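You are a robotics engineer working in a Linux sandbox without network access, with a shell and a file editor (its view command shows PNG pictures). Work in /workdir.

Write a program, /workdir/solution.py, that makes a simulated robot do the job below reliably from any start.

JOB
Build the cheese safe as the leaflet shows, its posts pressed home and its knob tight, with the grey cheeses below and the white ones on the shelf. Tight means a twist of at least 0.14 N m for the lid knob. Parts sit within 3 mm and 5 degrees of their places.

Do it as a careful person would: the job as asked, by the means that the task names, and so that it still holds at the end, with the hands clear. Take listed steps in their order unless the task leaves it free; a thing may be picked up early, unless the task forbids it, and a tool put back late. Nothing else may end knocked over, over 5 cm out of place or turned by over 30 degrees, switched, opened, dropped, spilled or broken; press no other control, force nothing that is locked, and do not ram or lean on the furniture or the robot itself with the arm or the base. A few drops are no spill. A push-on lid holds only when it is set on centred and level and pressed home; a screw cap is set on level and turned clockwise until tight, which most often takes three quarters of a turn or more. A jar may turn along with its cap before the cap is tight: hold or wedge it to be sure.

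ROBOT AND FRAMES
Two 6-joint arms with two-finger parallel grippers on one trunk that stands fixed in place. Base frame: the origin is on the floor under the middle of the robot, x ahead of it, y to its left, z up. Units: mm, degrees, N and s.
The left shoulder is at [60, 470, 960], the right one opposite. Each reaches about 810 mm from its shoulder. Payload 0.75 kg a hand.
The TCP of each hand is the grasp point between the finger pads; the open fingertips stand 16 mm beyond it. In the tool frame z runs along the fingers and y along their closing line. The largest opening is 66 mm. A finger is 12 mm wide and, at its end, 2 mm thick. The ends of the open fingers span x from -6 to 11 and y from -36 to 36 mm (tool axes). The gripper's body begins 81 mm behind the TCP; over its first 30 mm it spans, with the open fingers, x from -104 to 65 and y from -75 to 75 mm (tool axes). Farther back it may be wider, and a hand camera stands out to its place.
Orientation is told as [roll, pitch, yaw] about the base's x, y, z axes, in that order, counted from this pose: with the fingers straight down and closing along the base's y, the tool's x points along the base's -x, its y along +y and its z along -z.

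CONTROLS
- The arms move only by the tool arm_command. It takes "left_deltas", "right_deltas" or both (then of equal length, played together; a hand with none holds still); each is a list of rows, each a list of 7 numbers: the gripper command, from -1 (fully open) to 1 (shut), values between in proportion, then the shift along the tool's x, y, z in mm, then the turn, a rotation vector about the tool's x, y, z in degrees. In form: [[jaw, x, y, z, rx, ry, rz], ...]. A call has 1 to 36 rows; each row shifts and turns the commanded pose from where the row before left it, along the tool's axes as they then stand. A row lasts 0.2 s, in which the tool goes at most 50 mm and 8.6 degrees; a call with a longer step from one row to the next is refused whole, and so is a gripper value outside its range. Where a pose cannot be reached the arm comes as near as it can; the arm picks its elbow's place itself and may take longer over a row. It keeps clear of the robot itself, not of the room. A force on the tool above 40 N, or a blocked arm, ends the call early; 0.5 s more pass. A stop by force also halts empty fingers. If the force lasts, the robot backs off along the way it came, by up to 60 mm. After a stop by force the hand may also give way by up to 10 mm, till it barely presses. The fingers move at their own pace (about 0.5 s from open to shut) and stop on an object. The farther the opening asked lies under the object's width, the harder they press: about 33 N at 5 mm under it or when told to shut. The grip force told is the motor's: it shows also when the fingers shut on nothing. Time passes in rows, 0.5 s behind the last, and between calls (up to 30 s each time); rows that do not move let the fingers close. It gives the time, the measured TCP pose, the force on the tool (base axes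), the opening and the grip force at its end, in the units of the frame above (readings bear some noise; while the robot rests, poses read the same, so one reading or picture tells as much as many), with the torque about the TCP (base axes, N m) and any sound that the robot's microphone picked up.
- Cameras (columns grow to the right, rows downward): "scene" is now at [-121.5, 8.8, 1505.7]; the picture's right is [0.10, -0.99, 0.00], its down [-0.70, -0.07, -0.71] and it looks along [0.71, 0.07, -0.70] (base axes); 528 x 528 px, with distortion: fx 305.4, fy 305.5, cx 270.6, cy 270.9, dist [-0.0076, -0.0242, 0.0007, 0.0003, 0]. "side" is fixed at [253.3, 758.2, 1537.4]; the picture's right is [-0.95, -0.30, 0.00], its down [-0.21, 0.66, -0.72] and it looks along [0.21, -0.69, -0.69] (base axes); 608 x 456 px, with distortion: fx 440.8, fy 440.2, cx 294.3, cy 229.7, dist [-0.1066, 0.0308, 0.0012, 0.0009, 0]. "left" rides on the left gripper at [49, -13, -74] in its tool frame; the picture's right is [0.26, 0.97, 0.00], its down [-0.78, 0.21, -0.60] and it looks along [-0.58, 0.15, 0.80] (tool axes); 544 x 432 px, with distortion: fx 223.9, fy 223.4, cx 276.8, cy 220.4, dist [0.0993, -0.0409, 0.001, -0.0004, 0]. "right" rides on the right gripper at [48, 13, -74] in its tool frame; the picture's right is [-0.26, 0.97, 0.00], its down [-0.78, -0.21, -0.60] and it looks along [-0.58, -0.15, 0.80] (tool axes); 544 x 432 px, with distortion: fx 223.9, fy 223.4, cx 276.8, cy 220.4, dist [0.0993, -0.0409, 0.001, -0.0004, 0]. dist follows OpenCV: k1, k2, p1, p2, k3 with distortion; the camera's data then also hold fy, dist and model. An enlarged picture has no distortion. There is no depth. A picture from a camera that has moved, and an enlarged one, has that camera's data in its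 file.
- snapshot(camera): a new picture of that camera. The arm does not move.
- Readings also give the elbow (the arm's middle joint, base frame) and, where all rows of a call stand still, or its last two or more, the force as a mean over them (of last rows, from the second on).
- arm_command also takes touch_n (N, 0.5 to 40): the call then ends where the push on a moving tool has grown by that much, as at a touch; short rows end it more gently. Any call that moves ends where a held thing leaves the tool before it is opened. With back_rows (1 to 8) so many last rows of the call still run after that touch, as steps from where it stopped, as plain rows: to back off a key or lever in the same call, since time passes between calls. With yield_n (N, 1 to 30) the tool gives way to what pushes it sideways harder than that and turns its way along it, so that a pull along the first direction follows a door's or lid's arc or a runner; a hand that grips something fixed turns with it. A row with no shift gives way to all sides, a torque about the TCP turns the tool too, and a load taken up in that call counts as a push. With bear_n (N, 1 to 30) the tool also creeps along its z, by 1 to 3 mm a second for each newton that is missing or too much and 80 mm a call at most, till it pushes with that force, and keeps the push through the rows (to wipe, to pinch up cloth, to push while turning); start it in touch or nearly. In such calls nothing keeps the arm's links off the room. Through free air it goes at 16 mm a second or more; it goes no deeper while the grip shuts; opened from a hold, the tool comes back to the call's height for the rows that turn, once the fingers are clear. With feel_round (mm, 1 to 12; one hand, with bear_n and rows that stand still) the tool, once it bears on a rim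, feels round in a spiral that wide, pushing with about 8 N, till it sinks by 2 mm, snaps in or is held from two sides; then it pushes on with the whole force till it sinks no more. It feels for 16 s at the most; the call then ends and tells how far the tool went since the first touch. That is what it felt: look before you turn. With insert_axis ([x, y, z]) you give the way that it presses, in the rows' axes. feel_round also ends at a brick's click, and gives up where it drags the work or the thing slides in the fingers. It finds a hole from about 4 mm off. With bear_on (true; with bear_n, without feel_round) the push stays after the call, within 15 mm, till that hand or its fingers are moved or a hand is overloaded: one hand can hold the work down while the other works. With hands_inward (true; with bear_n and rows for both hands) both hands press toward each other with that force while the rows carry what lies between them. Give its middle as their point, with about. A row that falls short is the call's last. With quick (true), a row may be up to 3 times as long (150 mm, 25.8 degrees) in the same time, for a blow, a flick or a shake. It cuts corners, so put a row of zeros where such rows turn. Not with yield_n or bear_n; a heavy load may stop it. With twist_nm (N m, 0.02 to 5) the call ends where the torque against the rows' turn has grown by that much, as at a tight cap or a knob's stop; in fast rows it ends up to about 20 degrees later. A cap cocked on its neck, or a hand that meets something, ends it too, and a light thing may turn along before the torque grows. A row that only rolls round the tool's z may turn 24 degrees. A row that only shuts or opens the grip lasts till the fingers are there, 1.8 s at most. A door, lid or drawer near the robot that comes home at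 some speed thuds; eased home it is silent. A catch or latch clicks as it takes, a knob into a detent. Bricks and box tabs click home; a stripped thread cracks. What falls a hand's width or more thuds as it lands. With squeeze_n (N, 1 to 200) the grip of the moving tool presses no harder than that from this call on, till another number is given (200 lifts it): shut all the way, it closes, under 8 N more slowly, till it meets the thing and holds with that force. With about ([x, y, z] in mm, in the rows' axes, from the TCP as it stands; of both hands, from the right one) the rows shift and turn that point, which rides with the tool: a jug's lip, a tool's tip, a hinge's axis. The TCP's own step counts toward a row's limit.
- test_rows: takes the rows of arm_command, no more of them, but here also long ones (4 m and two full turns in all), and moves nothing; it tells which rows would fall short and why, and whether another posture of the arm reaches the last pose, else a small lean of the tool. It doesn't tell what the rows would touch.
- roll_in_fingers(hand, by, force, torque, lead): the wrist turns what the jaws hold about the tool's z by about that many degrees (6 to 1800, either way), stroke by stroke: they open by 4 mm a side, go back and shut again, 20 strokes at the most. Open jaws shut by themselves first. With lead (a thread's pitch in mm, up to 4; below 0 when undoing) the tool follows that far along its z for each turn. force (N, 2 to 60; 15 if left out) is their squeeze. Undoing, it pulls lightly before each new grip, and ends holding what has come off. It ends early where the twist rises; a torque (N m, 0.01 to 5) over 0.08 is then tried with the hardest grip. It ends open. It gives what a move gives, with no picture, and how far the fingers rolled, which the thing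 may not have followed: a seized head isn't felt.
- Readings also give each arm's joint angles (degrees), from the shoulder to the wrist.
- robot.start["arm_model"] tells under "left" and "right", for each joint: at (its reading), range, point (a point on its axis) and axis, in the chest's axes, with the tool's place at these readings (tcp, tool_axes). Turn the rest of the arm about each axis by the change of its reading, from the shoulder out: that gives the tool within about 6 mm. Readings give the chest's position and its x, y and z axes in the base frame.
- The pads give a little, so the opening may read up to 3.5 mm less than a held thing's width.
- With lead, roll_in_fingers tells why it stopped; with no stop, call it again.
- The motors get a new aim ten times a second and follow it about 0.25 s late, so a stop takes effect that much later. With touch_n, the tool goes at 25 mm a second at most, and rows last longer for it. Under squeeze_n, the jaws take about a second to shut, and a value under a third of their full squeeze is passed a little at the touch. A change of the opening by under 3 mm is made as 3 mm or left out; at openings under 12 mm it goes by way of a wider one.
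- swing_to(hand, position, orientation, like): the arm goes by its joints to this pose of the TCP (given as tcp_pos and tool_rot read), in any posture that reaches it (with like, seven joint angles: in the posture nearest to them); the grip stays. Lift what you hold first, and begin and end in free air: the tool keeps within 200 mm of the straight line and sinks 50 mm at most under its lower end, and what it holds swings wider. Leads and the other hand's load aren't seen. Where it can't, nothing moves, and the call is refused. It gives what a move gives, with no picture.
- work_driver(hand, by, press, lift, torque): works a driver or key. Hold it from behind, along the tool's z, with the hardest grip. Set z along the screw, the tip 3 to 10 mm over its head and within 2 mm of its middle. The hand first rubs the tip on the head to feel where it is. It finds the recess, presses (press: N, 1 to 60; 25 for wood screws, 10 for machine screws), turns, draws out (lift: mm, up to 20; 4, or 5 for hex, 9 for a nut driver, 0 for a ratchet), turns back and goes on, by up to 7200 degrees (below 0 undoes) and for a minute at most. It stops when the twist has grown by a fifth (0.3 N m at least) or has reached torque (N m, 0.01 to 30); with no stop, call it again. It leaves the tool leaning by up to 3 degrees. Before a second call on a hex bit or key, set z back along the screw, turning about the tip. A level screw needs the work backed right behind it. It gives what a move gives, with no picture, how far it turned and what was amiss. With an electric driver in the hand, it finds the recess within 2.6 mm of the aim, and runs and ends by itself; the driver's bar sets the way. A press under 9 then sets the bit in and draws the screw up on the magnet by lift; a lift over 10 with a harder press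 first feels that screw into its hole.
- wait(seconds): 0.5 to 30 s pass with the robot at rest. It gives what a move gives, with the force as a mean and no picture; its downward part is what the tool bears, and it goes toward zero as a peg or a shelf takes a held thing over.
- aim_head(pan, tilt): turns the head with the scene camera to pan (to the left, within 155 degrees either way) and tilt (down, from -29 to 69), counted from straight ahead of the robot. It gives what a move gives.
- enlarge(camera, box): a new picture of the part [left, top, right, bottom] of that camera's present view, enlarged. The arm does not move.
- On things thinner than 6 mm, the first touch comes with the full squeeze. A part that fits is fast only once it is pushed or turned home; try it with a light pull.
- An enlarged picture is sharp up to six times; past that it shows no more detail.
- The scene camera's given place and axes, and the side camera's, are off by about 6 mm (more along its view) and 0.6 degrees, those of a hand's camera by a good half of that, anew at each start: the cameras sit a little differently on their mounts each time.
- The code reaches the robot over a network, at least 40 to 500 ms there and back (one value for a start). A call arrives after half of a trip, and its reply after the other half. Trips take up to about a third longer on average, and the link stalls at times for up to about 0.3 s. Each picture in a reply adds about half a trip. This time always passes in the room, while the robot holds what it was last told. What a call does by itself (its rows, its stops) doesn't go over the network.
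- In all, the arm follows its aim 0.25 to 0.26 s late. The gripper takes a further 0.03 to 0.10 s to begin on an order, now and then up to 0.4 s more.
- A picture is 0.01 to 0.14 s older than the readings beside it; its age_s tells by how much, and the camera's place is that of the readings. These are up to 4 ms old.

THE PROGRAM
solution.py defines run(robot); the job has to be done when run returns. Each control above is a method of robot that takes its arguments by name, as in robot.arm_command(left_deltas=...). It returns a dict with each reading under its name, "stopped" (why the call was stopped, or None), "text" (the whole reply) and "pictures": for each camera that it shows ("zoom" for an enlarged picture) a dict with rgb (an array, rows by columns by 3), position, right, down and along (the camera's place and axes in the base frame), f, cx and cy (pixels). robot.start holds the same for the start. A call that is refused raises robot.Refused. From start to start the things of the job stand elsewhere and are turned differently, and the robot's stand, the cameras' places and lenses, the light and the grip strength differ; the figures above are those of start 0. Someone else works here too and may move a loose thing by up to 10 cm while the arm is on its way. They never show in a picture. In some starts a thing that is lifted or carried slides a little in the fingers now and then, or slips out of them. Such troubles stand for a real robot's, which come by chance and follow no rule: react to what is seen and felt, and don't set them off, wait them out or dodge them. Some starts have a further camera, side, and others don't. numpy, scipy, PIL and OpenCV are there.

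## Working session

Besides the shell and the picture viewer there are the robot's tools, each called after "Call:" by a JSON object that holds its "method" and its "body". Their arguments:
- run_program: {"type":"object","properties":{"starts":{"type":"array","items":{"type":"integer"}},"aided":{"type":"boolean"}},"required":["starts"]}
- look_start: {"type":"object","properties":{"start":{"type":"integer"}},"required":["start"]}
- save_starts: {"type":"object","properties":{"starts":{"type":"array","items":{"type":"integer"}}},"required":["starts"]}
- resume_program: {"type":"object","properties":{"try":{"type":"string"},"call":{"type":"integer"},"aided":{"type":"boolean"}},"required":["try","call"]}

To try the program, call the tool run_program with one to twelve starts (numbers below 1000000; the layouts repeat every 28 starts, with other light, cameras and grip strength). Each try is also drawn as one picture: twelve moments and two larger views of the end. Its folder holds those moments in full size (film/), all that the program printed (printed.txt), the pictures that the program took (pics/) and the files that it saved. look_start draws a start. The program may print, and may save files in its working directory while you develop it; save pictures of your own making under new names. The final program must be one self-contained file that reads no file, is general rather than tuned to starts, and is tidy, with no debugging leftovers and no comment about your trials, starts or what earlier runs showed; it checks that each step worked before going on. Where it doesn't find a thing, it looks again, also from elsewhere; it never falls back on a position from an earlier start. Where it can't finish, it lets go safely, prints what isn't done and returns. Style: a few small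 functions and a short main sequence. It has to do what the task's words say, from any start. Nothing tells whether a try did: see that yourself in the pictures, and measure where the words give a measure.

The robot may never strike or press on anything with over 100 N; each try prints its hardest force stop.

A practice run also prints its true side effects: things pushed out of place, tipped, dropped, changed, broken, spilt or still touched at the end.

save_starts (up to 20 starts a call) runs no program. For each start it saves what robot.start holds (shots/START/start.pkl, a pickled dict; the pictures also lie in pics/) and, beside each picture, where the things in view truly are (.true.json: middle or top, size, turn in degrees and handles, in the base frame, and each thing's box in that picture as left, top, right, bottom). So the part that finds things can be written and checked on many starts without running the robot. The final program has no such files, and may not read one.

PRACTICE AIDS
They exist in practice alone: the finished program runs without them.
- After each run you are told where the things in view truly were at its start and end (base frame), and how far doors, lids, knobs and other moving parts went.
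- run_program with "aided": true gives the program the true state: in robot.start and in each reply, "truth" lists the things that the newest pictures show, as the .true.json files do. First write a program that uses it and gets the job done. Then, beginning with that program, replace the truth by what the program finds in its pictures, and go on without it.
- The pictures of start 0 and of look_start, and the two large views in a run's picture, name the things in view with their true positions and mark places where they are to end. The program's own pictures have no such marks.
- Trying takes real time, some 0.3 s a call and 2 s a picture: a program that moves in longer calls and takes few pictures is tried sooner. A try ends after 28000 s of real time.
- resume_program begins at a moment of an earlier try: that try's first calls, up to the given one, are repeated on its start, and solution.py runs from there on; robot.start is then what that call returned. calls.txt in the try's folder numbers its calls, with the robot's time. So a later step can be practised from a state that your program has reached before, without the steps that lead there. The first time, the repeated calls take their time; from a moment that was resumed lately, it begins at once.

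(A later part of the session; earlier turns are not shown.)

```bash
cd /workdir; cat src/00_head.py src/10_geometry.py src/20_shapes.py
```

```text
"""Builds the cheese safe: posts, grey cheeses, end panels, shelf, white cheeses, long panels, lid, knob.

Every part is a known shape. The shapes are fitted to the edges in the cameras' pictures, which gives the
parts' poses and the hands' true poses. Grips and ways are chosen by reach and clearance, and the joints'
sag and friction are learnt as the arms move. Units: mm, degrees, N.
"""
from contextlib import suppress
from itertools import product

import cv2
import numpy as np
from scipy.spatial import ConvexHull
from scipy.spatial.transform import Rotation


class Trouble(Exception):
    """A step did not work."""

# ---------------------------------------------------------------- geometry

def unit(v):
    return v / np.maximum(np.linalg.norm(v, axis=-1, keepdims=True), 1e-9)


def pose(at=(0, 0, 0), turn=(0, 0, 0)):
    """A 4 x 4 pose from a place and a rotation matrix or a rotation vector in degrees."""
    T = np.eye(4)
    T[:3, :3] = turn if np.ndim(turn) == 2 else cv2.Rodrigues(np.radians(turn))[0]
    T[:3, 3] = at
    return T


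def spin(yaw, at=(0, 0, 0)):
    return pose(at, (0, 0, yaw))


def inverse(T):
    return pose(-T[:3, :3].T @ T[:3, 3], T[:3, :3].T)


def step_of(T):
    """The shift and the rotation vector (degrees) of a pose."""
    return np.r_[T[:3, 3], Rotation.from_matrix(T[:3, :3]).as_rotvec(degrees=True)]


def carry(T, points):
    return np.asarray(points, float) @ T[:3, :3].T + T[:3, 3]


def yaw_of(T):
    return np.degrees(np.arctan2(T[1, 0], T[0, 0]))


def lean_of(T):
    return np.degrees(np.arccos(np.clip(T[2, 2], -1, 1)))


def wrap(angle, period=360):
    return (angle + period / 2) % period - period / 2


def box(xs, ys, zs):
    return np.array(list(product(xs, ys, zs)), float)


def ring(radius, z, x=0, y=0, count=48):
    a = np.linspace(0, 2 * np.pi, count, endpoint=False)
    return np.c_[x + radius * np.cos(a), y + radius * np.sin(a), np.full(count, float(z))]


def lathe(*profile):
    return np.vstack([ring(radius, z) for radius, z in profile])


def rounded(xs, ys, zs, radius):
    ball = unit(box(*[(-1, -.4, 0, .4, 1)] * 3))
    ball = ball[np.abs(box(*[(-1, -.4, 0, .4, 1)] * 3)).max(1) == 1]
    core = box(*[(lo + radius, hi - radius) for lo, hi in (xs, ys, zs)])
    return (core[:, None] + radius * ball).reshape(-1, 3)


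def taper(one, two):
    """The corners of a block between two rectangles, each given by its ranges in x and y and its z."""
    return np.stack([box(xs, ys, [z]) for xs, ys, z in (one, two)], 1).reshape(8, 3)


def skin(corners, gap=11):
    """Points spread over the faces of a block with eight corners."""
    corners = corners.reshape(2, 2, 2, 3)
    counts = [int(np.linalg.norm(np.diff(corners, axis=k), axis=-1).max() / gap) + 2 for k in range(3)]
    share = box(*[np.linspace(0, 1, count) for count in counts])
    share = share[(share % 1 == 0).any(1)]
    return np.einsum('ni,nj,nk,ijkd->nd', *np.stack([1 - share.T, share.T], 2), corners)


def strew(a, b, gap):
    """Points along the segments a-b, with the segments' directions."""
    count = np.ceil(np.linalg.norm(b - a, axis=1) / gap).astype(int)
    which = np.repeat(np.arange(len(a)), count)
    share = (np.arange(len(which)) - np.repeat(np.cumsum(count) - count, count) + .5) / count[which]
    return a[which] + share[:, None] * (b - a)[which], unit(b - a)[which], which


class Block:
    """A convex piece of a thing."""

    def __init__(self, points):
        self.hull = ConvexHull(points)
        self.points = points[self.hull.vertices]
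        self.planes = np.unique(self.hull.equations.round(4), axis=0)
        if len(self.planes) > 40:
            normals = unit(box(*[(-1, 0, 1)] * 3))
            normals = np.vstack([normals[normals.any(1)], ring(1, 0, count=24)])
            self.planes = np.c_[normals, -(self.points @ normals.T).max(0)]
        self.middle = (self.points.min(0) + self.points.max(0)) / 2
        self.radius = np.linalg.norm(self.points - self.middle, axis=1).max()

    def gap(self, points):
        return (points @ self.planes[:, :3].T + self.planes[:, 3]).max(-1)

    def hides(self, eye, points, slack=.15):
        """Which points the block hides from the eye."""
        rays = points - eye
        near = np.linalg.norm(np.cross(unit(rays), self.middle - eye), axis=1) < self.radius
        rate = rays[near] @ self.planes[:, :3].T
        cut = -(self.planes[:, :3] @ eye + self.planes[:, 3] + slack) / np.where(rate == 0, 1e-9, rate)
        enter = np.where(rate < 0, cut, 0).max(1, initial=0)
        near[near] = enter < np.where(rate >= 0, cut, 1).min(1, initial=1)
        return near

    def creases(self):
        """Points on the sharp edges, their directions and the normals of the two faces."""
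        hull = self.hull
        face, corner = np.nonzero(hull.neighbors > np.arange(len(hull.neighbors))[:, None])
        one, two = hull.equations[face, :3], hull.equations[hull.neighbors[face, corner], :3]
        sharp = (one * two).sum(1) < .85
        ends = [hull.points[hull.simplices[face, (corner + k) % 3]][sharp] for k in (1, 2)]
        points, ways, which = strew(*ends, .7)
        return points, ways, one[sharp][which], two[sharp][which]


class Shape:
    """Sharp blocks show their edges, soft ones their outline, plain ones only hide things.

    The solids (ranges in x, y and z, and a radius for the upright edges) are the room that it takes.
    """

    def __init__(self, sharp=(), soft=(), plain=(), drawn=(), solids=()):
        sharp, self.soft, plain = ([Block(b) for b in kind] for kind in (sharp, soft, plain))
        self.shown, self.blocks, self.solids = sharp + self.soft, sharp + self.soft + plain, solids
        self.points = np.vstack([block.points for block in self.blocks])
        self.bounds = box(*zip(self.points.min(0), self.points.max(0)))
        self.middle = self.bounds.mean(0)
        lines = [strew(loop, np.roll(loop, -1, 0), .7)[:2] for loop in drawn]
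        for block in sharp:
            points, ways, one, two = block.creases()
            shut = [self.gap(points + .3 * side) < 0 for side in (one - two, two - one, one + two)]
            real = (shut[0] == shut[1]) & ~shut[2]
            lines.append((points[real], ways[real]))
        self.edges = [np.vstack([line[k] for line in lines] + [np.zeros((0, 3))]) for k in (0, 1)]

    def skins(self):
        """Points spread over each solid."""
        for *ranges, radius in self.solids:
            points = skin(box(*ranges), 14)
            yield np.c_[unit(points[:, :2]) * radius, points[:, 2]] if radius else points

    def gap(self, points):
        return np.min([block.gap(points) for block in self.blocks], axis=0)

    def lines(self, eye):
        """The points and directions of the lines that an eye there sees."""
        seen = ~np.any([b.hides(eye, self.edges[0]) for b in self.blocks], axis=0)
        found = [[part[seen] for part in self.edges]]
        for block in self.soft:
            rays, ahead = block.points - eye, unit(block.middle - eye)
            if (rays @ ahead).min() > 1:
                flat = (rays / (rays @ ahead)[:, None]) @ np.linalg.svd(ahead[None])[2][1:].T
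                loop = block.points[ConvexHull(flat).vertices]
                points, ways, _ = strew(loop, np.roll(loop, -1, 0), .7)
                others = [b for b in self.blocks if b is not block]
                seen = ~np.any([b.hides(eye, points, -.3) for b in others] + [np.zeros(len(points))], axis=0)
                found.append((points[seen], ways[seen]))
        return [np.vstack([line[k] for line in found]) for k in (0, 1)]


class Body:
    """A thing or a frame whose pose counts from its parent's."""

    def __init__(self, name, shape=None, local=np.eye(4), parent=None):
        self.name, self.shape, self.local, self.parent = name, shape, local, parent

    @property
    def pose(self):
        return self.local if self.parent is None else self.parent.pose @ self.local

    @property
    def at(self):
        return self.pose[:3, 3]

    @property
    def centre(self):
        return carry(self.pose, self.shape.middle)

    def line(self):
        """The body and all that it rides on."""
        return [self] + (self.parent.line() if self.parent else [])

    def put(self, T, parent):
        self.local, self.parent = inverse(parent.pose) @ T, parent

    def rates(self):
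        """Its shift and turn, in its own axes, for a step in each of its six unknowns."""
        return np.eye(6)

    def nudge(self, step):
        self.local = self.local @ pose(step[:3], step[3:])

# ---------------------------------------------------------------- the kit and the gripper

POST_HIGH, TENON, HIGH, POST_X, POST_Y, DISC_Y = 130, 16, 128, 65, 95, 45
BASE_HIGH, LEDGE_HIGH, SHELF_THICK, LID_UNDER, LID_TOP, STUD = 42, 68.6, 4.6, 8, 16.6, 10
CORNERS = box((POST_X, -POST_X), (POST_Y, -POST_Y), [0])
STAND, ROW = ((-16, 16), (-110, 110), (0, TENON)), (-90, -30, 30, 90)


def base_shape():
    holes = [corner + 7.3 * np.array([[1, 1, 0], [-1, 1, 0], [-1, -1, 0], [1, -1, 0]]) for corner in CORNERS]
    return Shape(soft=[rounded((-85, 85), (-115, 115), (-25, 0), 3)],
                 drawn=holes + [ring(28, 0, y=y) for y in (-DISC_Y, DISC_Y)],
                 solids=[((-85, 85), (-115, 115), (-BASE_HIGH, 0), 0)])


def post_blocks():
    horn = np.vstack([box((3.5, 12), (3.5, 12), (0, POST_HIGH - 6)), box((6, 12), (6, 12), [POST_HIGH])])
    return [carry(spin(yaw), horn) for yaw in (0, 90, 180, 270)] + [box((-6, 6), (-6, 6), (0, POST_HIGH - .2))]


def post_shape():
    tenon = (-7, 7), (-7, 7), (-TENON, 0)
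    return Shape(sharp=post_blocks() + [box(*tenon)], solids=[((-12, 12), (-12, 12), (0, POST_HIGH), 0), (*tenon, 0)])


def row_shape():
    return Shape(sharp=[block + (0, y, TENON) for block, y in product(post_blocks(), ROW)] + [box(*STAND)],
                 solids=[(*STAND[:2], (0, TENON + POST_HIGH), 0)])


def panel_shape(half, *ledges):
    inner = half - 17
    stile = np.vstack([box((-3, 3), (inner, half - 3), (0, HIGH)), box((-3, 3), (inner, half), (3, HIGH - 3))])
    rails = [box((-3, 3), (-inner, inner), zs) for zs in ((0, 17), (HIGH - 17, HIGH))]
    return Shape(sharp=[stile, stile * (1, -1, 1)] + rails + [box(*ledge) for ledge in ledges],
                 plain=[box((-.3, .3), (-inner, inner), (17, HIGH - 17))],
                 solids=[(*ranges, 0) for ranges in (((-3, 3), (-half, half), (0, HIGH)), *ledges)])


def shelf_shape():
    slats = [box((-90.5, 90.5), (y - 8.2, y + 8.2), (0, 4)) for y in range(-42, 43, 21)]
    battens = [box((x - 6, x + 6), (-50.5, 50.5), (4, 7)) for x in (-84, 0, 84)]
    return Shape(sharp=slats + battens, soft=[lathe((6, 7), (6, 23)), lathe((6, 22), (9, 26), (9, 38), (6, 42))],
                 plain=[lathe((28, 4), (28, SHELF_THICK)) + (x, 0, 0) for x in (-DISC_Y, DISC_Y)],
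                 drawn=[ring(28, SHELF_THICK, x=x) for x in (-DISC_Y, DISC_Y)],
                 solids=[((-90.5, 90.5), (-50.5, 50.5), (0, 6), 0), ((-9, 9), (-9, 9), (0, 42), 9)])


def lid_shape():
    return Shape(soft=[rounded((-85, 85), (-115, 115), (LID_UNDER, LID_TOP), 1.6), lathe((3.5, LID_TOP), (3.5, 26))],
                 solids=[((-85, 85), (-115, 115), (LID_UNDER, LID_TOP - 3), 0)])


def round_shape(*profiles, drawn=()):
    radius, high = np.vstack(profiles).max(0)
    return Shape(soft=[lathe(*profile) for profile in profiles], drawn=drawn,
                 solids=[((-radius, radius), (-radius, radius), (0, high), radius)])


def holder_shape(*ranges):
    return Shape(plain=[box(*ranges)], solids=[(*ranges, 0)])


CHEESE = round_shape([(20.3, 0), (23, 3), (24.5, 12), (24.5, 20), (23, 29), (20.3, 32)])
SHAPES = {
    'base': base_shape(), 'post': post_shape(), 'row of posts': row_shape(), 'shelf': shelf_shape(), 'lid': lid_shape(),
    'end panel': panel_shape(58, ((-12.5, -3), (-45, 45), (LEDGE_HIGH - 8, LEDGE_HIGH))), 'long panel': panel_shape(88),
    'grey cheese': CHEESE, 'white cheese': CHEESE,
    'knob': round_shape([(10, 0), (10, 11)], [(12.3, 14.3), (17, 19.7), (17, 29.7), (12, 36)]),
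    'rack': holder_shape((-11, 11), (-40, 40), (0, 21)), 'stand': holder_shape(*STAND),
    'table': holder_shape((300, 1200), (-1000, 1000), (-60, 0))}

WIDEST, TIP = 66, 15.7
FINGER = [taper(((-2, 8.1), (0, 1.5), TIP), ((-20.4, 18), (5.25, 23.9), -35)),
          taper(((-20.4, 18), (5.25, 23.9), -35), ((-28, 30), (6, 29), -56)), box((-26, 28), (6, 24), (-81, -56))]
PALM = [box((-28, 28), (-75, 75), (-104, -80)), box((-58, 28), (-21, 21), (-136, -104)),
        taper(((-104, -60), (-31, 31), -96), ((-100, -56), (-31, 31), -132))]
GRIPPER = Shape(plain=PALM + [lathe((36, -220), (36, -136))],
                solids=[((-104, 66), (-35, 35), (-220, -72), 0), ((-30, 30), (-75, 75), (-104, TIP), 0)])
LIMB = Shape(plain=[lathe((40, 0), (40, 300))], solids=[((-40, 40), (-40, 40), (0, 300), 40)])
FINGER_SKIN = np.vstack([skin(block, 10) for block in FINGER])
PALM_SKIN = np.vstack([skin(block, 14) for block in PALM + [box((44, 66), (-23, 23), (-95, -72))]])


def finger_shape(side):
    blocks = [block * (1, side, 1) for block in FINGER]
    return Shape(soft=blocks[:1], plain=blocks[1:])
```

```bash
cd /workdir; cat src/30_vision.py src/40_arm.py
```

```text
# ---------------------------------------------------------------- fitting shapes to pictures

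BINS = 12


def picture_pose(picture):
    left, _, right = np.linalg.svd(np.c_[picture['right'], picture['down'], picture['along']])
    return pose(picture['position'], left @ right)


class Camera(Body):
    def __init__(self, name, picture, local, parent):
        super().__init__(name, None, local, parent)
        self.f, self.axis = picture['f'], np.array([picture['cx'], picture['cy']])
        self.size = np.array(picture['rgb'].shape[1::-1])

    def project(self, points):
        """The points' pixels, and the points in the camera's frame."""
        p = carry(inverse(self.pose), points)
        return self.axis + self.f * p[:, :2] / np.maximum(p[:, 2:], 1e-3), p

    def shoot(self, robot, points, most):
        """A picture without distortion, enlarged up to most times on the points."""
        pixels = np.clip(self.project(points)[0], 0, self.size) if points is not None else np.outer((0, 1), self.size)
        half = self.size / 2 * np.clip((1.1 * np.ptp(pixels, axis=0) / self.size).max(), 1 / most, 1)
        middle = np.clip((pixels.min(0) + pixels.max(0)) / 2, half, self.size - half)
        return robot.enlarge(camera=self.name, box=np.r_[middle - half, middle + half].tolist())['pictures']['zoom']


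class View(Camera):
    """A picture without distortion, and the edges in it."""

    def __init__(self, picture, camera):
        super().__init__(camera.name, picture, np.eye(4), camera)
        self.rgb = picture['rgb']
        smooth = cv2.GaussianBlur(self.rgb.astype(np.float32), (0, 0), 1.1)
        self.gx, self.gy = (cv2.Sobel(smooth, -1, *d, scale=1 / 8) for d in ((1, 0), (0, 1)))
        self.faint = max(1.2, 2.5 * np.percentile(np.linalg.norm(self.gx, axis=2), 45))
        self.distances, self.maps = None, {}

    def may_show(self, body):
        pixels, p = self.project(carry(body.pose, body.shape.bounds))
        return p[:, 2].max() > 0 and (pixels.max(0) > 0).all() and (pixels.min(0) < self.size).all()

    def flow(self, points):
        """How each point's pixel moves with the point."""
        p = self.project(points)[1]
        lens = np.zeros((len(p), 2, 3))
        lens[:, 0, 0] = lens[:, 1, 1] = 1
        lens[:, :, 2] = -p[:, :2] / p[:, 2:]
        return self.f / p[:, 2, None, None] * lens @ self.pose[:3, :3].T

    def edge_distances(self):
        """For each edge direction, how many quarter pixels each pixel lies from such an edge."""
        xx, xy, yy = ((a * b).sum(2) for a, b in ((self.gx, self.gx), (self.gx, self.gy), (self.gy, self.gy)))
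        angle, power = np.arctan2(2 * xy, xx - yy) / 2, np.sqrt(xx + yy)
        gx, gy = (np.int16(40 * power * way(angle)) for way in (np.cos, np.sin))
        edge = cv2.Canny(gx, gy, 40 * self.faint, 70 * self.faint, L2gradient=True) > 0
        bare = (np.uint8(~edge | (np.abs(wrap(angle * BINS / np.pi - k, BINS)) >= 1)) for k in range(BINS))
        return [cv2.convertScaleAbs(cv2.distanceTransform(mask, cv2.DIST_L2, 3), alpha=4) for mask in bare]

    def nearness(self, reach, normals, at):
        """How much nearer than usual these pixels lie to edges with these normals."""
        if reach not in self.maps:
            self.distances = self.distances or self.edge_distances()
            curve, size = np.float32(100 * np.exp(-(np.arange(256) / 4 / reach) ** 2 / 2)), (8 * reach + 9,) * 2
            self.maps[reach] = np.pad([np.int8(np.rint(curve[d] - .8 * cv2.blur(curve[d], size))) for d in self.distances],
                                      ((0, 0), (1, 1), (1, 1)))
        bins = np.round(np.arctan2(normals[:, 1:], normals[:, :1]) * BINS / np.pi).astype(int) % BINS
        return self.maps[reach][(bins, *self.cells(at))] / np.float32(100)

    def cells(self, at):
        """The rows and columns of these pixels in a map with a margin of one."""
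        return tuple(np.clip(at[:, k] + 1.5, 0, self.size[k] + 1).astype(np.int32) for k in (1, 0))

    def tints(self, colour, taken):
        """How well each pixel that is not taken lies within these ranges of L, a and b, and its lightness."""
        lab = cv2.cvtColor(cv2.blur(self.rgb / np.float32(255), (3, 3)), cv2.COLOR_RGB2Lab)
        miss = sum(((lab[..., k] - np.clip(lab[..., k], *colour[k])) / width) ** 2 for k, width in enumerate((8, 2.5, 4)))
        return np.pad(cv2.blur(np.exp(-miss / 2), (3, 3)) * ~taken, 1), np.pad(lab[..., 0], 1)

    def crossings(self, pixels, normals, reach):
        """The offsets and strengths of the edges that lie along each pixel's normal."""
        along = np.c_[-normals[:, 1], normals[:, 0]]
        offsets = np.arange(-reach - 1, reach + 2)
        across = aside = 0
        for side in (-2, 0, 2):
            at = np.float32((pixels + side * along)[:, None] + offsets[:, None] * normals[:, None])
            gx, gy = (cv2.remap(g, at, None, cv2.INTER_LINEAR) for g in (self.gx, self.gy))
            across = across + (gx * normals[:, 0, None, None] + gy * normals[:, 1, None, None]) / 3
            aside = aside + np.abs(gx * along[:, 0, None, None] + gy * along[:, 1, None, None]) / 3
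        across, aside = np.linalg.norm(across, axis=2), np.linalg.norm(aside, axis=2)
        a, b, c = across[:, :-2], across[:, 1:-1], across[:, 2:]
        clear = (b - 2 * aside[:, 1:-1]) / self.faint
        strength = np.where((b > a) & (b >= c), np.clip(clear, 0, 5) / 5, 0)
        return offsets[1:-1] + np.clip((a - c) / np.minimum(2 * (a + c - 2 * b), -1e-6), -1, 1), strength


def hidden(eye, points, bodies):
    out = np.zeros(len(points), bool)
    for body in bodies:
        back = inverse(body.pose)
        own_eye, own = carry(back, eye), carry(back, points)
        for block in body.shape.blocks:
            out |= block.hides(own_eye, own)
    return out


class Marks:
    """The points on a body's lines that a view should show."""

    def __init__(self, view, body, bodies, gap=7, most=220):
        self.view, self.body = view, body
        own, ways = body.shape.lines(carry(inverse(body.pose), view.at))
        pixels, p = view.project(carry(body.pose, own))
        keep = np.nonzero((p[:, 2] > 15) & ((pixels > 6) & (pixels < view.size - 7)).all(1))[0]
        keep = keep[np.sort(np.unique(pixels[keep] // gap @ [1, 1000], return_index=True)[1])]
        keep = keep[np.linspace(0, len(keep) - 1, min(len(keep), 3 * most)).astype(int)]
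        keep = keep[~hidden(view.at, carry(body.pose, own[keep]), [b for b in bodies if b is not body and view.may_show(b)])]
        keep = keep[np.linspace(0, len(keep) - 1, min(len(keep), most)).astype(int)]
        self.own, self.ways = own[keep], ways[keep]

    def linear(self, free):
        """Pixels, edge normals, and the pixels' rates with the free bodies' shifts and turns."""
        points = carry(self.body.pose, self.own)
        flow = self.view.flow(points)
        way = unit(np.einsum('nij,nj->ni', flow, self.ways @ self.body.pose[:3, :3].T))
        rates = np.zeros((len(points), 2, 6 * len(free)))
        for k, body in enumerate(free):
            sign = (body in self.body.line()) - (body in self.view.line())
            if sign:
                axes = body.pose[:3, :3]
                turns = np.cross(axes.T, (points - body.at)[:, None]).transpose(0, 2, 1)
                rates[:, :, 6 * k:6 * k + 6] = sign * np.concatenate([flow @ axes, flow @ np.radians(turns)], 2)
        return self.view.project(points)[0], np.c_[-way[:, 1], way[:, 0]], rates


class Belief:
    """The joint uncertainty of all poses: what a picture tells of some bodies corrects the others too."""

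    def __init__(self):
        self.bodies, self.cover = [], np.zeros((0, 0))

    def rows(self, body):
        if body not in self.bodies:
            self.bodies.append(body)
            self.cover = np.pad(self.cover, (0, 6))
        return 6 * self.bodies.index(body) + np.arange(6)

    def doubt(self, body, spread, keep=1., frame=None):
        """Keeps that share of the body's error, and adds a new one, along and about the axes of the frame."""
        rows, T = self.rows(body), np.eye(4) if frame is None else inverse(body.pose) @ frame
        root = np.kron(np.eye(2), T[:3, :3])
        root[:3, 3:] = np.radians(np.cross(T[:3, 3], T[:3, :3].T).T)
        self.cover[rows] *= keep
        self.cover[:, rows] *= keep
        self.cover[np.ix_(rows, rows)] += (root * np.square(spread)) @ root.T

    def rates(self, bodies):
        out = np.zeros((6 * len(bodies), len(self.cover)))
        for k, body in enumerate(bodies):
            out[6 * k:6 * k + 6, self.rows(body)] = body.rates()
        return out

    def learn(self, fit):
        shift = fit.shift
        fit.undo()
        gain = np.linalg.solve(fit.prior, self.rates(fit.free) @ self.cover).T
        for body, step in zip(self.bodies, (gain @ shift).reshape(-1, 6)):
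            body.nudge(step)
        self.cover = self.cover - gain @ (fit.prior - fit.cover) @ gain.T
        self.cover = (self.cover + self.cover.T) / 2


class Fit:
    """Moves bodies, as far as the belief allows, till the seen ones' lines lie on the views' edges."""

    def __init__(self, views, seen, bodies, belief):
        self.views, self.seen, self.bodies = views, seen, bodies
        self.mark()
        moving = {body for m in self.marks for body in set(m.body.line()) ^ set(m.view.line())}
        self.free = [body for body in belief.bodies if body in moving]
        self.start = [body.local for body in self.free]
        rates = belief.rates(self.free)
        self.prior = rates @ belief.cover @ rates.T + 1e-5 * np.eye(len(rates))
        self.cover, self.shift, self.met = self.prior, np.zeros(len(self.prior)), {}
        self.random = np.random.default_rng(0)

    def mark(self):
        marks = [Marks(view, body, self.bodies) for view in self.views for body in self.seen if view.may_show(body)]
        self.marks = [m for m in marks if len(m.own) > 3]

    def move_to(self, shift):
        self.shift = shift
        for body, start, step in zip(self.free, self.start, shift.reshape(-1, 6)):
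            body.local = start @ pose(step[:3], step[3:])

    def search(self, tries=2000):
        """Finds the rough poses: a cloud of guesses along the six least known ways is drawn together."""
        if not self.marks:
            return self
        linear = [[part[::1 + len(m.own) // 70] for part in m.linear(self.free)] for m in self.marks]
        root = np.linalg.cholesky(self.prior)
        flow = np.concatenate([rates for *_, rates in linear]) @ root
        power, ways = np.linalg.eigh(np.einsum('nij,nik->jk', flow, flow) / len(flow))
        power, ways = power[-6:], root @ ways[:, -6:]
        cloud = self.random.normal(size=(tries, 6)) * self.random.uniform(.5, 1.5, (tries, 1))
        cloud[0] = 0
        for k, reach in enumerate([r for r in (12, 8, 5) if r < np.sqrt(power.sum()) / 2] + [3, 3, 2, 2]):
            score = -(cloud ** 2).sum(1) / 6
            for m, (pixels, normals, rates) in zip(self.marks, linear):
                at = np.float32(rates @ ways) @ np.float32(cloud.T) + np.float32(pixels[:, :, None])
                score += m.view.nearness(reach, normals, at).sum(0)
            best = cloud[np.argsort(-score)[:tries // 60]]
            jitter = self.random.uniform(.3, 1.5, (tries, 1)) / np.sqrt(power / (.6 * reach) ** 2 + 2 + k)
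            cloud = best[self.random.integers(len(best), size=tries)] + jitter * self.random.normal(size=cloud.shape)
            cloud[:len(best)] = best
        self.move_to(ways @ best[0])
        self.mark()
        return self

    def polish(self, reaches=(5, 3, 2, 1.3)):
        """Settles the poses on the edges, and notes how well each body's lines are met."""
        weight = np.linalg.inv(self.prior)
        for reach in reaches if self.marks else ():
            found, span = [], int(2.5 * reach) + 2
            for m in self.marks:
                pixels, normals, rates = m.linear(self.free)
                found.append((np.einsum('ni,nij->nj', normals, rates), *m.view.crossings(pixels, normals, span)))
            rates, offsets, strength = (np.vstack(part) for part in zip(*found))
            step = np.zeros(len(weight))
            for _ in range(6):
                miss = offsets - (rates @ step)[:, None]
                likely = strength * np.exp(-(miss / reach) ** 2 / 2)
                share = likely / (.08 + likely.sum(1, keepdims=True))
                firm = rates.T @ (rates * share.sum(1)[:, None]) / 4 + weight
                step += np.linalg.solve(firm, rates.T @ (share * miss).sum(1) / 4 - weight @ (self.shift + step))
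            self.cover = np.linalg.inv(firm)
            self.move_to(self.shift + step)
            hits = np.split(likely.max(1) > .12, np.cumsum([len(m.own) for m in self.marks])[:-1])
            self.met = dict(zip(self.marks, hits))
        return self

    def count(self, body=None, view=None):
        """How many marks of a body or a view there are, and what share of them lies on an edge."""
        hits = [h for m, h in self.met.items() if body in (None, m.body) and view in (None, m.view)]
        total = sum(map(len, hits))
        return total, sum(h.sum() for h in hits) / max(total, 1)

    def shows(self, body, least):
        """Whether that share of the body's lines is met, and some of those along each of its axes."""
        count, share = self.count(body)
        if count < 8 or share < least:
            return False
        hits, axes = np.hstack([(h, np.abs(m.ways).argmax(1)) for m, h in self.met.items() if m.body is body])
        return all(hits[axes == k].mean() > .15 for k in range(3) if (axes == k).sum() > max(20, count / 8))

    def undo(self):
        self.move_to(0 * self.shift)

# ---------------------------------------------------------------- the arms

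DOWN = np.diag([-1., 1, -1])
UPPER, CRANK, FOREARM, HAND = 305.9, 11.31, 300., 199.7
LIMITS = np.array([[-175, 175], [-104, 70], [2, 178], [-175, 175], [4, 126], [-175, 175]])
SAG = np.array([0, .15, .14, .55, .3, 0])               # degrees per N m of the arm's own weight
SOFT = np.array([.5, .17, .17, 1., .6, 1.])             # degrees per N m of a push
FRICTION = np.array([.22, .38, .42, .15, .1, .12])      # degrees that a joint trails its command
SLACK = np.array([2, 2, 2, .5, .5, .5])                 # the part of a hand's error that changes with posture


def about(axis, degrees):
    c, s = np.cos(np.radians(degrees)), np.sin(np.radians(degrees))
    return np.array([[c, 0, s], [0, 1, 0], [-s, 0, c]] if axis == 1 else [[c, -s, 0], [s, c, 0], [0, 0, 1]])


def apart(one, two):
    """How far two poses lie apart, a degree counting as 3 mm."""
    return np.linalg.norm(step_of(inverse(one) @ two) * (1, 1, 1, 3, 3, 3))


def between(one, two, count):
    """So many poses on the straight way from one to two."""
    step = step_of(inverse(one) @ two)
    return [one @ pose(*np.split(step * k / count, 2)) for k in range(1, count + 1)]


def read_pose(reading, side):
    turn = Rotation.from_euler('xyz', reading[side + '_tool_rot'], degrees=True)
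    return pose(reading[side + '_tcp_pos'], turn.as_matrix() @ DOWN)


class Chain:
    """An arm's joints: waist, shoulder, elbow, forearm roll, wrist pitch, wrist roll."""

    def __init__(self, shoulder):
        self.shoulder, self.sign = np.array(shoulder, float), -np.sign(shoulder[1])

    def links(self, q):
        """The tool's pose, a point on each joint's axis, and the axes."""
        waist = about(2, self.sign * q[0])
        fore = waist @ about(1, q[1] + q[2])
        elbow = self.shoulder + UPPER * (waist @ about(1, q[1] + CRANK))[:, 2]
        wrist = elbow + FOREARM * fore[:, 2]
        rolled = fore @ about(2, self.sign * q[3])
        tool = rolled @ about(1, q[4]) @ about(2, self.sign * q[5])
        axes = [(0, 0, self.sign), waist[:, 1], waist[:, 1], self.sign * fore[:, 2], rolled[:, 1], self.sign * tool[:, 2]]
        points = [self.shoulder, self.shoulder, elbow, wrist, wrist, wrist]
        return pose(wrist + HAND * tool[:, 2], tool), np.array(points), np.array(axes)

    def tool(self, q):
        return self.links(q)[0]

    def rates(self, q):
        """The tool's shift and turn (base axes) for a degree of each joint."""
        tool, points, axes = self.links(q)
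        return np.vstack([np.radians(np.cross(axes, tool[:3, 3] - points)).T, axes.T])

    def weight(self, q):
        """The torque (N m) of the arm's own weight about each joint."""
        tool, points, axes = self.links(q)
        masses = ((points[1] + points[2]) / 2, 8, 2), ((points[2] + points[3]) / 2, 9, 4), (carry(tool, (0, 0, -100)), 9, 6)
        return sum((np.cross(at - points, (0, 0, -newton / 1000)) * axes).sum(1) * (np.arange(6) < carriers)
                   for at, newton, carriers in masses)

    def spare(self, tool):
        """How much farther the wrist could reach."""
        return UPPER + FOREARM - np.linalg.norm(carry(tool, (0, 0, -HAND)) - self.shoulder)

    def joints(self, tool, like=None):
        """The joint angles for a tool pose (or as near as the arm reaches), with the wrist posed like that."""
        x, y, z = carry(tool, (0, 0, -HAND)) - self.shoulder
        far = np.sqrt(x * x + y * y + z * z)
        bend = np.arccos(np.clip((far ** 2 - UPPER ** 2 - FOREARM ** 2) / (2 * UPPER * FOREARM), -1, 1))
        lift = np.degrees(np.arccos(z / far) - np.arcsin(FOREARM * np.sin(bend) / far))
        waist, bend = np.degrees([np.arctan2(y, x), bend])
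        R = (about(2, waist) @ about(1, lift + bend)).T @ tool[:3, :3]
        roll, pitch, twist = np.degrees(np.arctan2([R[1, 2], np.hypot(*R[:2, 2]), R[2, 1]], [R[0, 2], R[2, 2], -R[2, 0]]))
        both = [np.array([self.sign * waist, lift - CRANK, bend + CRANK, wrap(self.sign * roll + k), pitch * s,
                          wrap(self.sign * twist + k)]) for k, s in ((0, 1), (180, -1))]
        return both[0] if like is None else min(both, key=lambda q: np.abs(q - like).sum())


class Arm(Body):
    """An arm whose joints read wrong by unknown offsets; its hand rides on it with some slack."""

    def __init__(self, robot, side, belief):
        super().__init__(side)
        self.robot, self.belief, self.chain = robot, belief, Chain((60, 470 if side == 'left' else -470, 960))
        self.hand = Body('hand', GRIPPER, parent=self)
        self.fingers = [Body('finger', finger_shape(sign), parent=self.hand) for sign in (1, -1)]
        picture = robot.start['pictures'][side]
        self.camera = Camera(side, picture, inverse(read_pose(robot.start, side)) @ picture_pose(picture), self.hand)
        self.mount, self.load, self.jaw, self.command, self.heard = self.camera.local, None, WIDEST, None, ''
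        self.q, self.offsets, self.way, self.trim = None, np.zeros(6), np.zeros(6), np.zeros((3, 6))
        self.read(robot.start)
        self.seen_from = self.local
        belief.doubt(self, (1.5, .6, .6, 3.5, 1.6, 1.3))
        belief.doubt(self.hand, SLACK)
        belief.doubt(self.camera, (3, 3, 4, .4, .4, .4))

    @property
    def joints(self):
        return self.chain.joints(self.hand.pose, self.q)

    @property
    def parts(self):
        _, points, axes = self.chain.links(self.q + self.offsets)
        ways = unit(np.diff(points[1:4], axis=0))
        limbs = [pose(at, np.c_[np.cross(axes[1], way), axes[1], way]) for at, way in zip(points[1:], ways)]
        return [self.hand, *self.fingers] + [Body('limb', LIMB, T) for T in limbs]

    @property
    def pinch(self):
        return self.hand.pose @ pose((3, 0, 6))

    def rates(self):
        return np.vstack([self.local[:3, :3].T @ part for part in np.split(self.chain.rates(self.q + self.offsets), 2)])

    def nudge(self, step):
        self.offsets = self.offsets + step
        self.local = self.chain.tool(self.q + self.offsets)

    def stand_at(self, tool):
        self.q = self.chain.joints(tool, self.q)
        self.nudge(0)

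    def read(self, reply):
        self.q = np.delete(reply[self.name + '_joint angles'], 2)
        self.stand_at(read_pose(reply, self.name))
        self.opening, self.force = reply[self.name + '_opening'], np.array(reply[self.name + '_ft_force'])
        self.twist = reply[self.name + '_torque'][2]
        self.heard += reply.get('heard') or ''
        for finger, sign in zip(self.fingers, (1, -1)):
            finger.local = pose((0, sign * self.opening / 2, 0))

    def view(self, points=None, most=2.5):
        """A picture from the hand's camera. What was known of the slack fades with the way since the last one."""
        picture = self.camera.shoot(self.robot, points, most)
        self.stand_at(picture_pose(picture) @ inverse(self.mount))
        keep = np.exp(-(apart(self.seen_from, self.local) / 170) ** 2 / 2 - .01)
        self.hand.local, self.seen_from = pose(*np.split(keep * step_of(self.hand.local), 2)), self.local
        self.belief.doubt(self.hand, SLACK * np.sqrt(1 - keep ** 2), keep)
        return View(picture, self.camera)

    def lag(self, q, way):
        """How far the command has to lead joints that move that way."""
        weight = self.chain.weight(q)
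        friction = FRICTION + .3 * SAG * np.abs(weight) * (0, 1, 0, 0, 0, 0)
        return way * friction - SAG * weight + self.trim[np.sign(way).astype(int), np.arange(6)]

    def sync(self):
        """Makes the commanded pose known, without moving."""
        self.command = self.chain.tool(self.q + self.lag(self.q, 0 * self.way))
        angles = Rotation.from_matrix(self.command[:3, :3] @ DOWN).as_euler('xyz', degrees=True)
        with suppress(self.robot.Refused):
            self.read(self.robot.swing_to(hand=self.name, position=self.command[:3, 3].tolist(),
                                          orientation=angles.tolist(), like=np.insert(self.q, 2, 0).tolist()))

    def commands(self, path, push=(0, 0, 0)):
        """The commanded poses that lead the true hand along the path while it pushes with that force."""
        at, self.moved, out = self.q, np.zeros(6), []
        for T in path:
            q = self.chain.joints(T @ inverse(self.hand.local), at + self.offsets) - self.offsets
            torque = np.degrees(self.chain.rates(q + self.offsets)[:3].T @ push) / 1000
            moves = np.abs(q - at) > .03
            way = np.where(moves, np.sign(q - at), self.way)
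            if not out and (way != self.way).any():
                out.append(self.chain.tool(at + self.lag(at, way) + SOFT * torque))
            self.moved = np.where(way == self.way, self.moved, 0) + np.abs(q - at) * moves
            at, self.way = np.where(moves, q, at), way
            out.append(self.chain.tool(at + self.lag(at, way) + SOFT * torque))
        return out

    def row(self, goal):
        step, self.command = step_of(inverse(self.command) @ goal), goal
        return [1 - 2 * self.jaw / WIDEST, *step.tolist()]

    def follow(self, path, push=(0, 0, 0), free=True):
        """Moves along the path. After a move through free air, the joints' lag is learnt."""
        drive({self: self.commands(path, push)})
        if free:
            miss = self.chain.joints(self.command, self.q) - self.q - self.lag(self.q, self.way)
            self.trim[self.way.astype(int), np.arange(6)] += .4 * np.clip(miss, -.4, .4) * (self.moved > .1)

    def glide(self, goal, gap=12, **how):
        self.follow(between(self.hand.pose, goal, int(apart(self.hand.pose, goal) / gap) + 1), **how)

    def settle(self, goal, point=(0, 0, 0), within=.7, upright=.8):
        """Goes to the goal, and corrects till that point of the tool is there; a miss in height counts less."""
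        for _ in range(4):
            self.glide(goal)
            if np.linalg.norm((carry(self.hand.pose, point) - carry(goal, point)) * (1, 1, upright)) < within:
                break

    def grip(self, opening, **how):
        self.jaw = opening
        drive({self: [self.command] * 2}, **how)


def drive(commands, **how):
    """Sends the arms through their commanded poses, together."""
    rows = {arm: [] for arm in commands}
    for goals in zip(*commands.values()):
        count = int(max(apart(arm.command, goal) for arm, goal in zip(commands, goals)) / 25) + 1
        for arm, goal in zip(commands, goals):
            rows[arm] += [arm.row(T) for T in between(arm.command, goal, count)]
    for k in range(0, len(rows[arm]), 36):
        reply = arm.robot.arm_command(**{a.name + '_deltas': r[k:k + 36] for a, r in rows.items()}, **how)
        for arm in commands:
            arm.read(reply)
        if reply['stopped'] or 'out of reach' in reply['text']:
            for arm in commands:
                arm.sync()
            raise Trouble(reply['stopped'] or 'the arm fell short')
```

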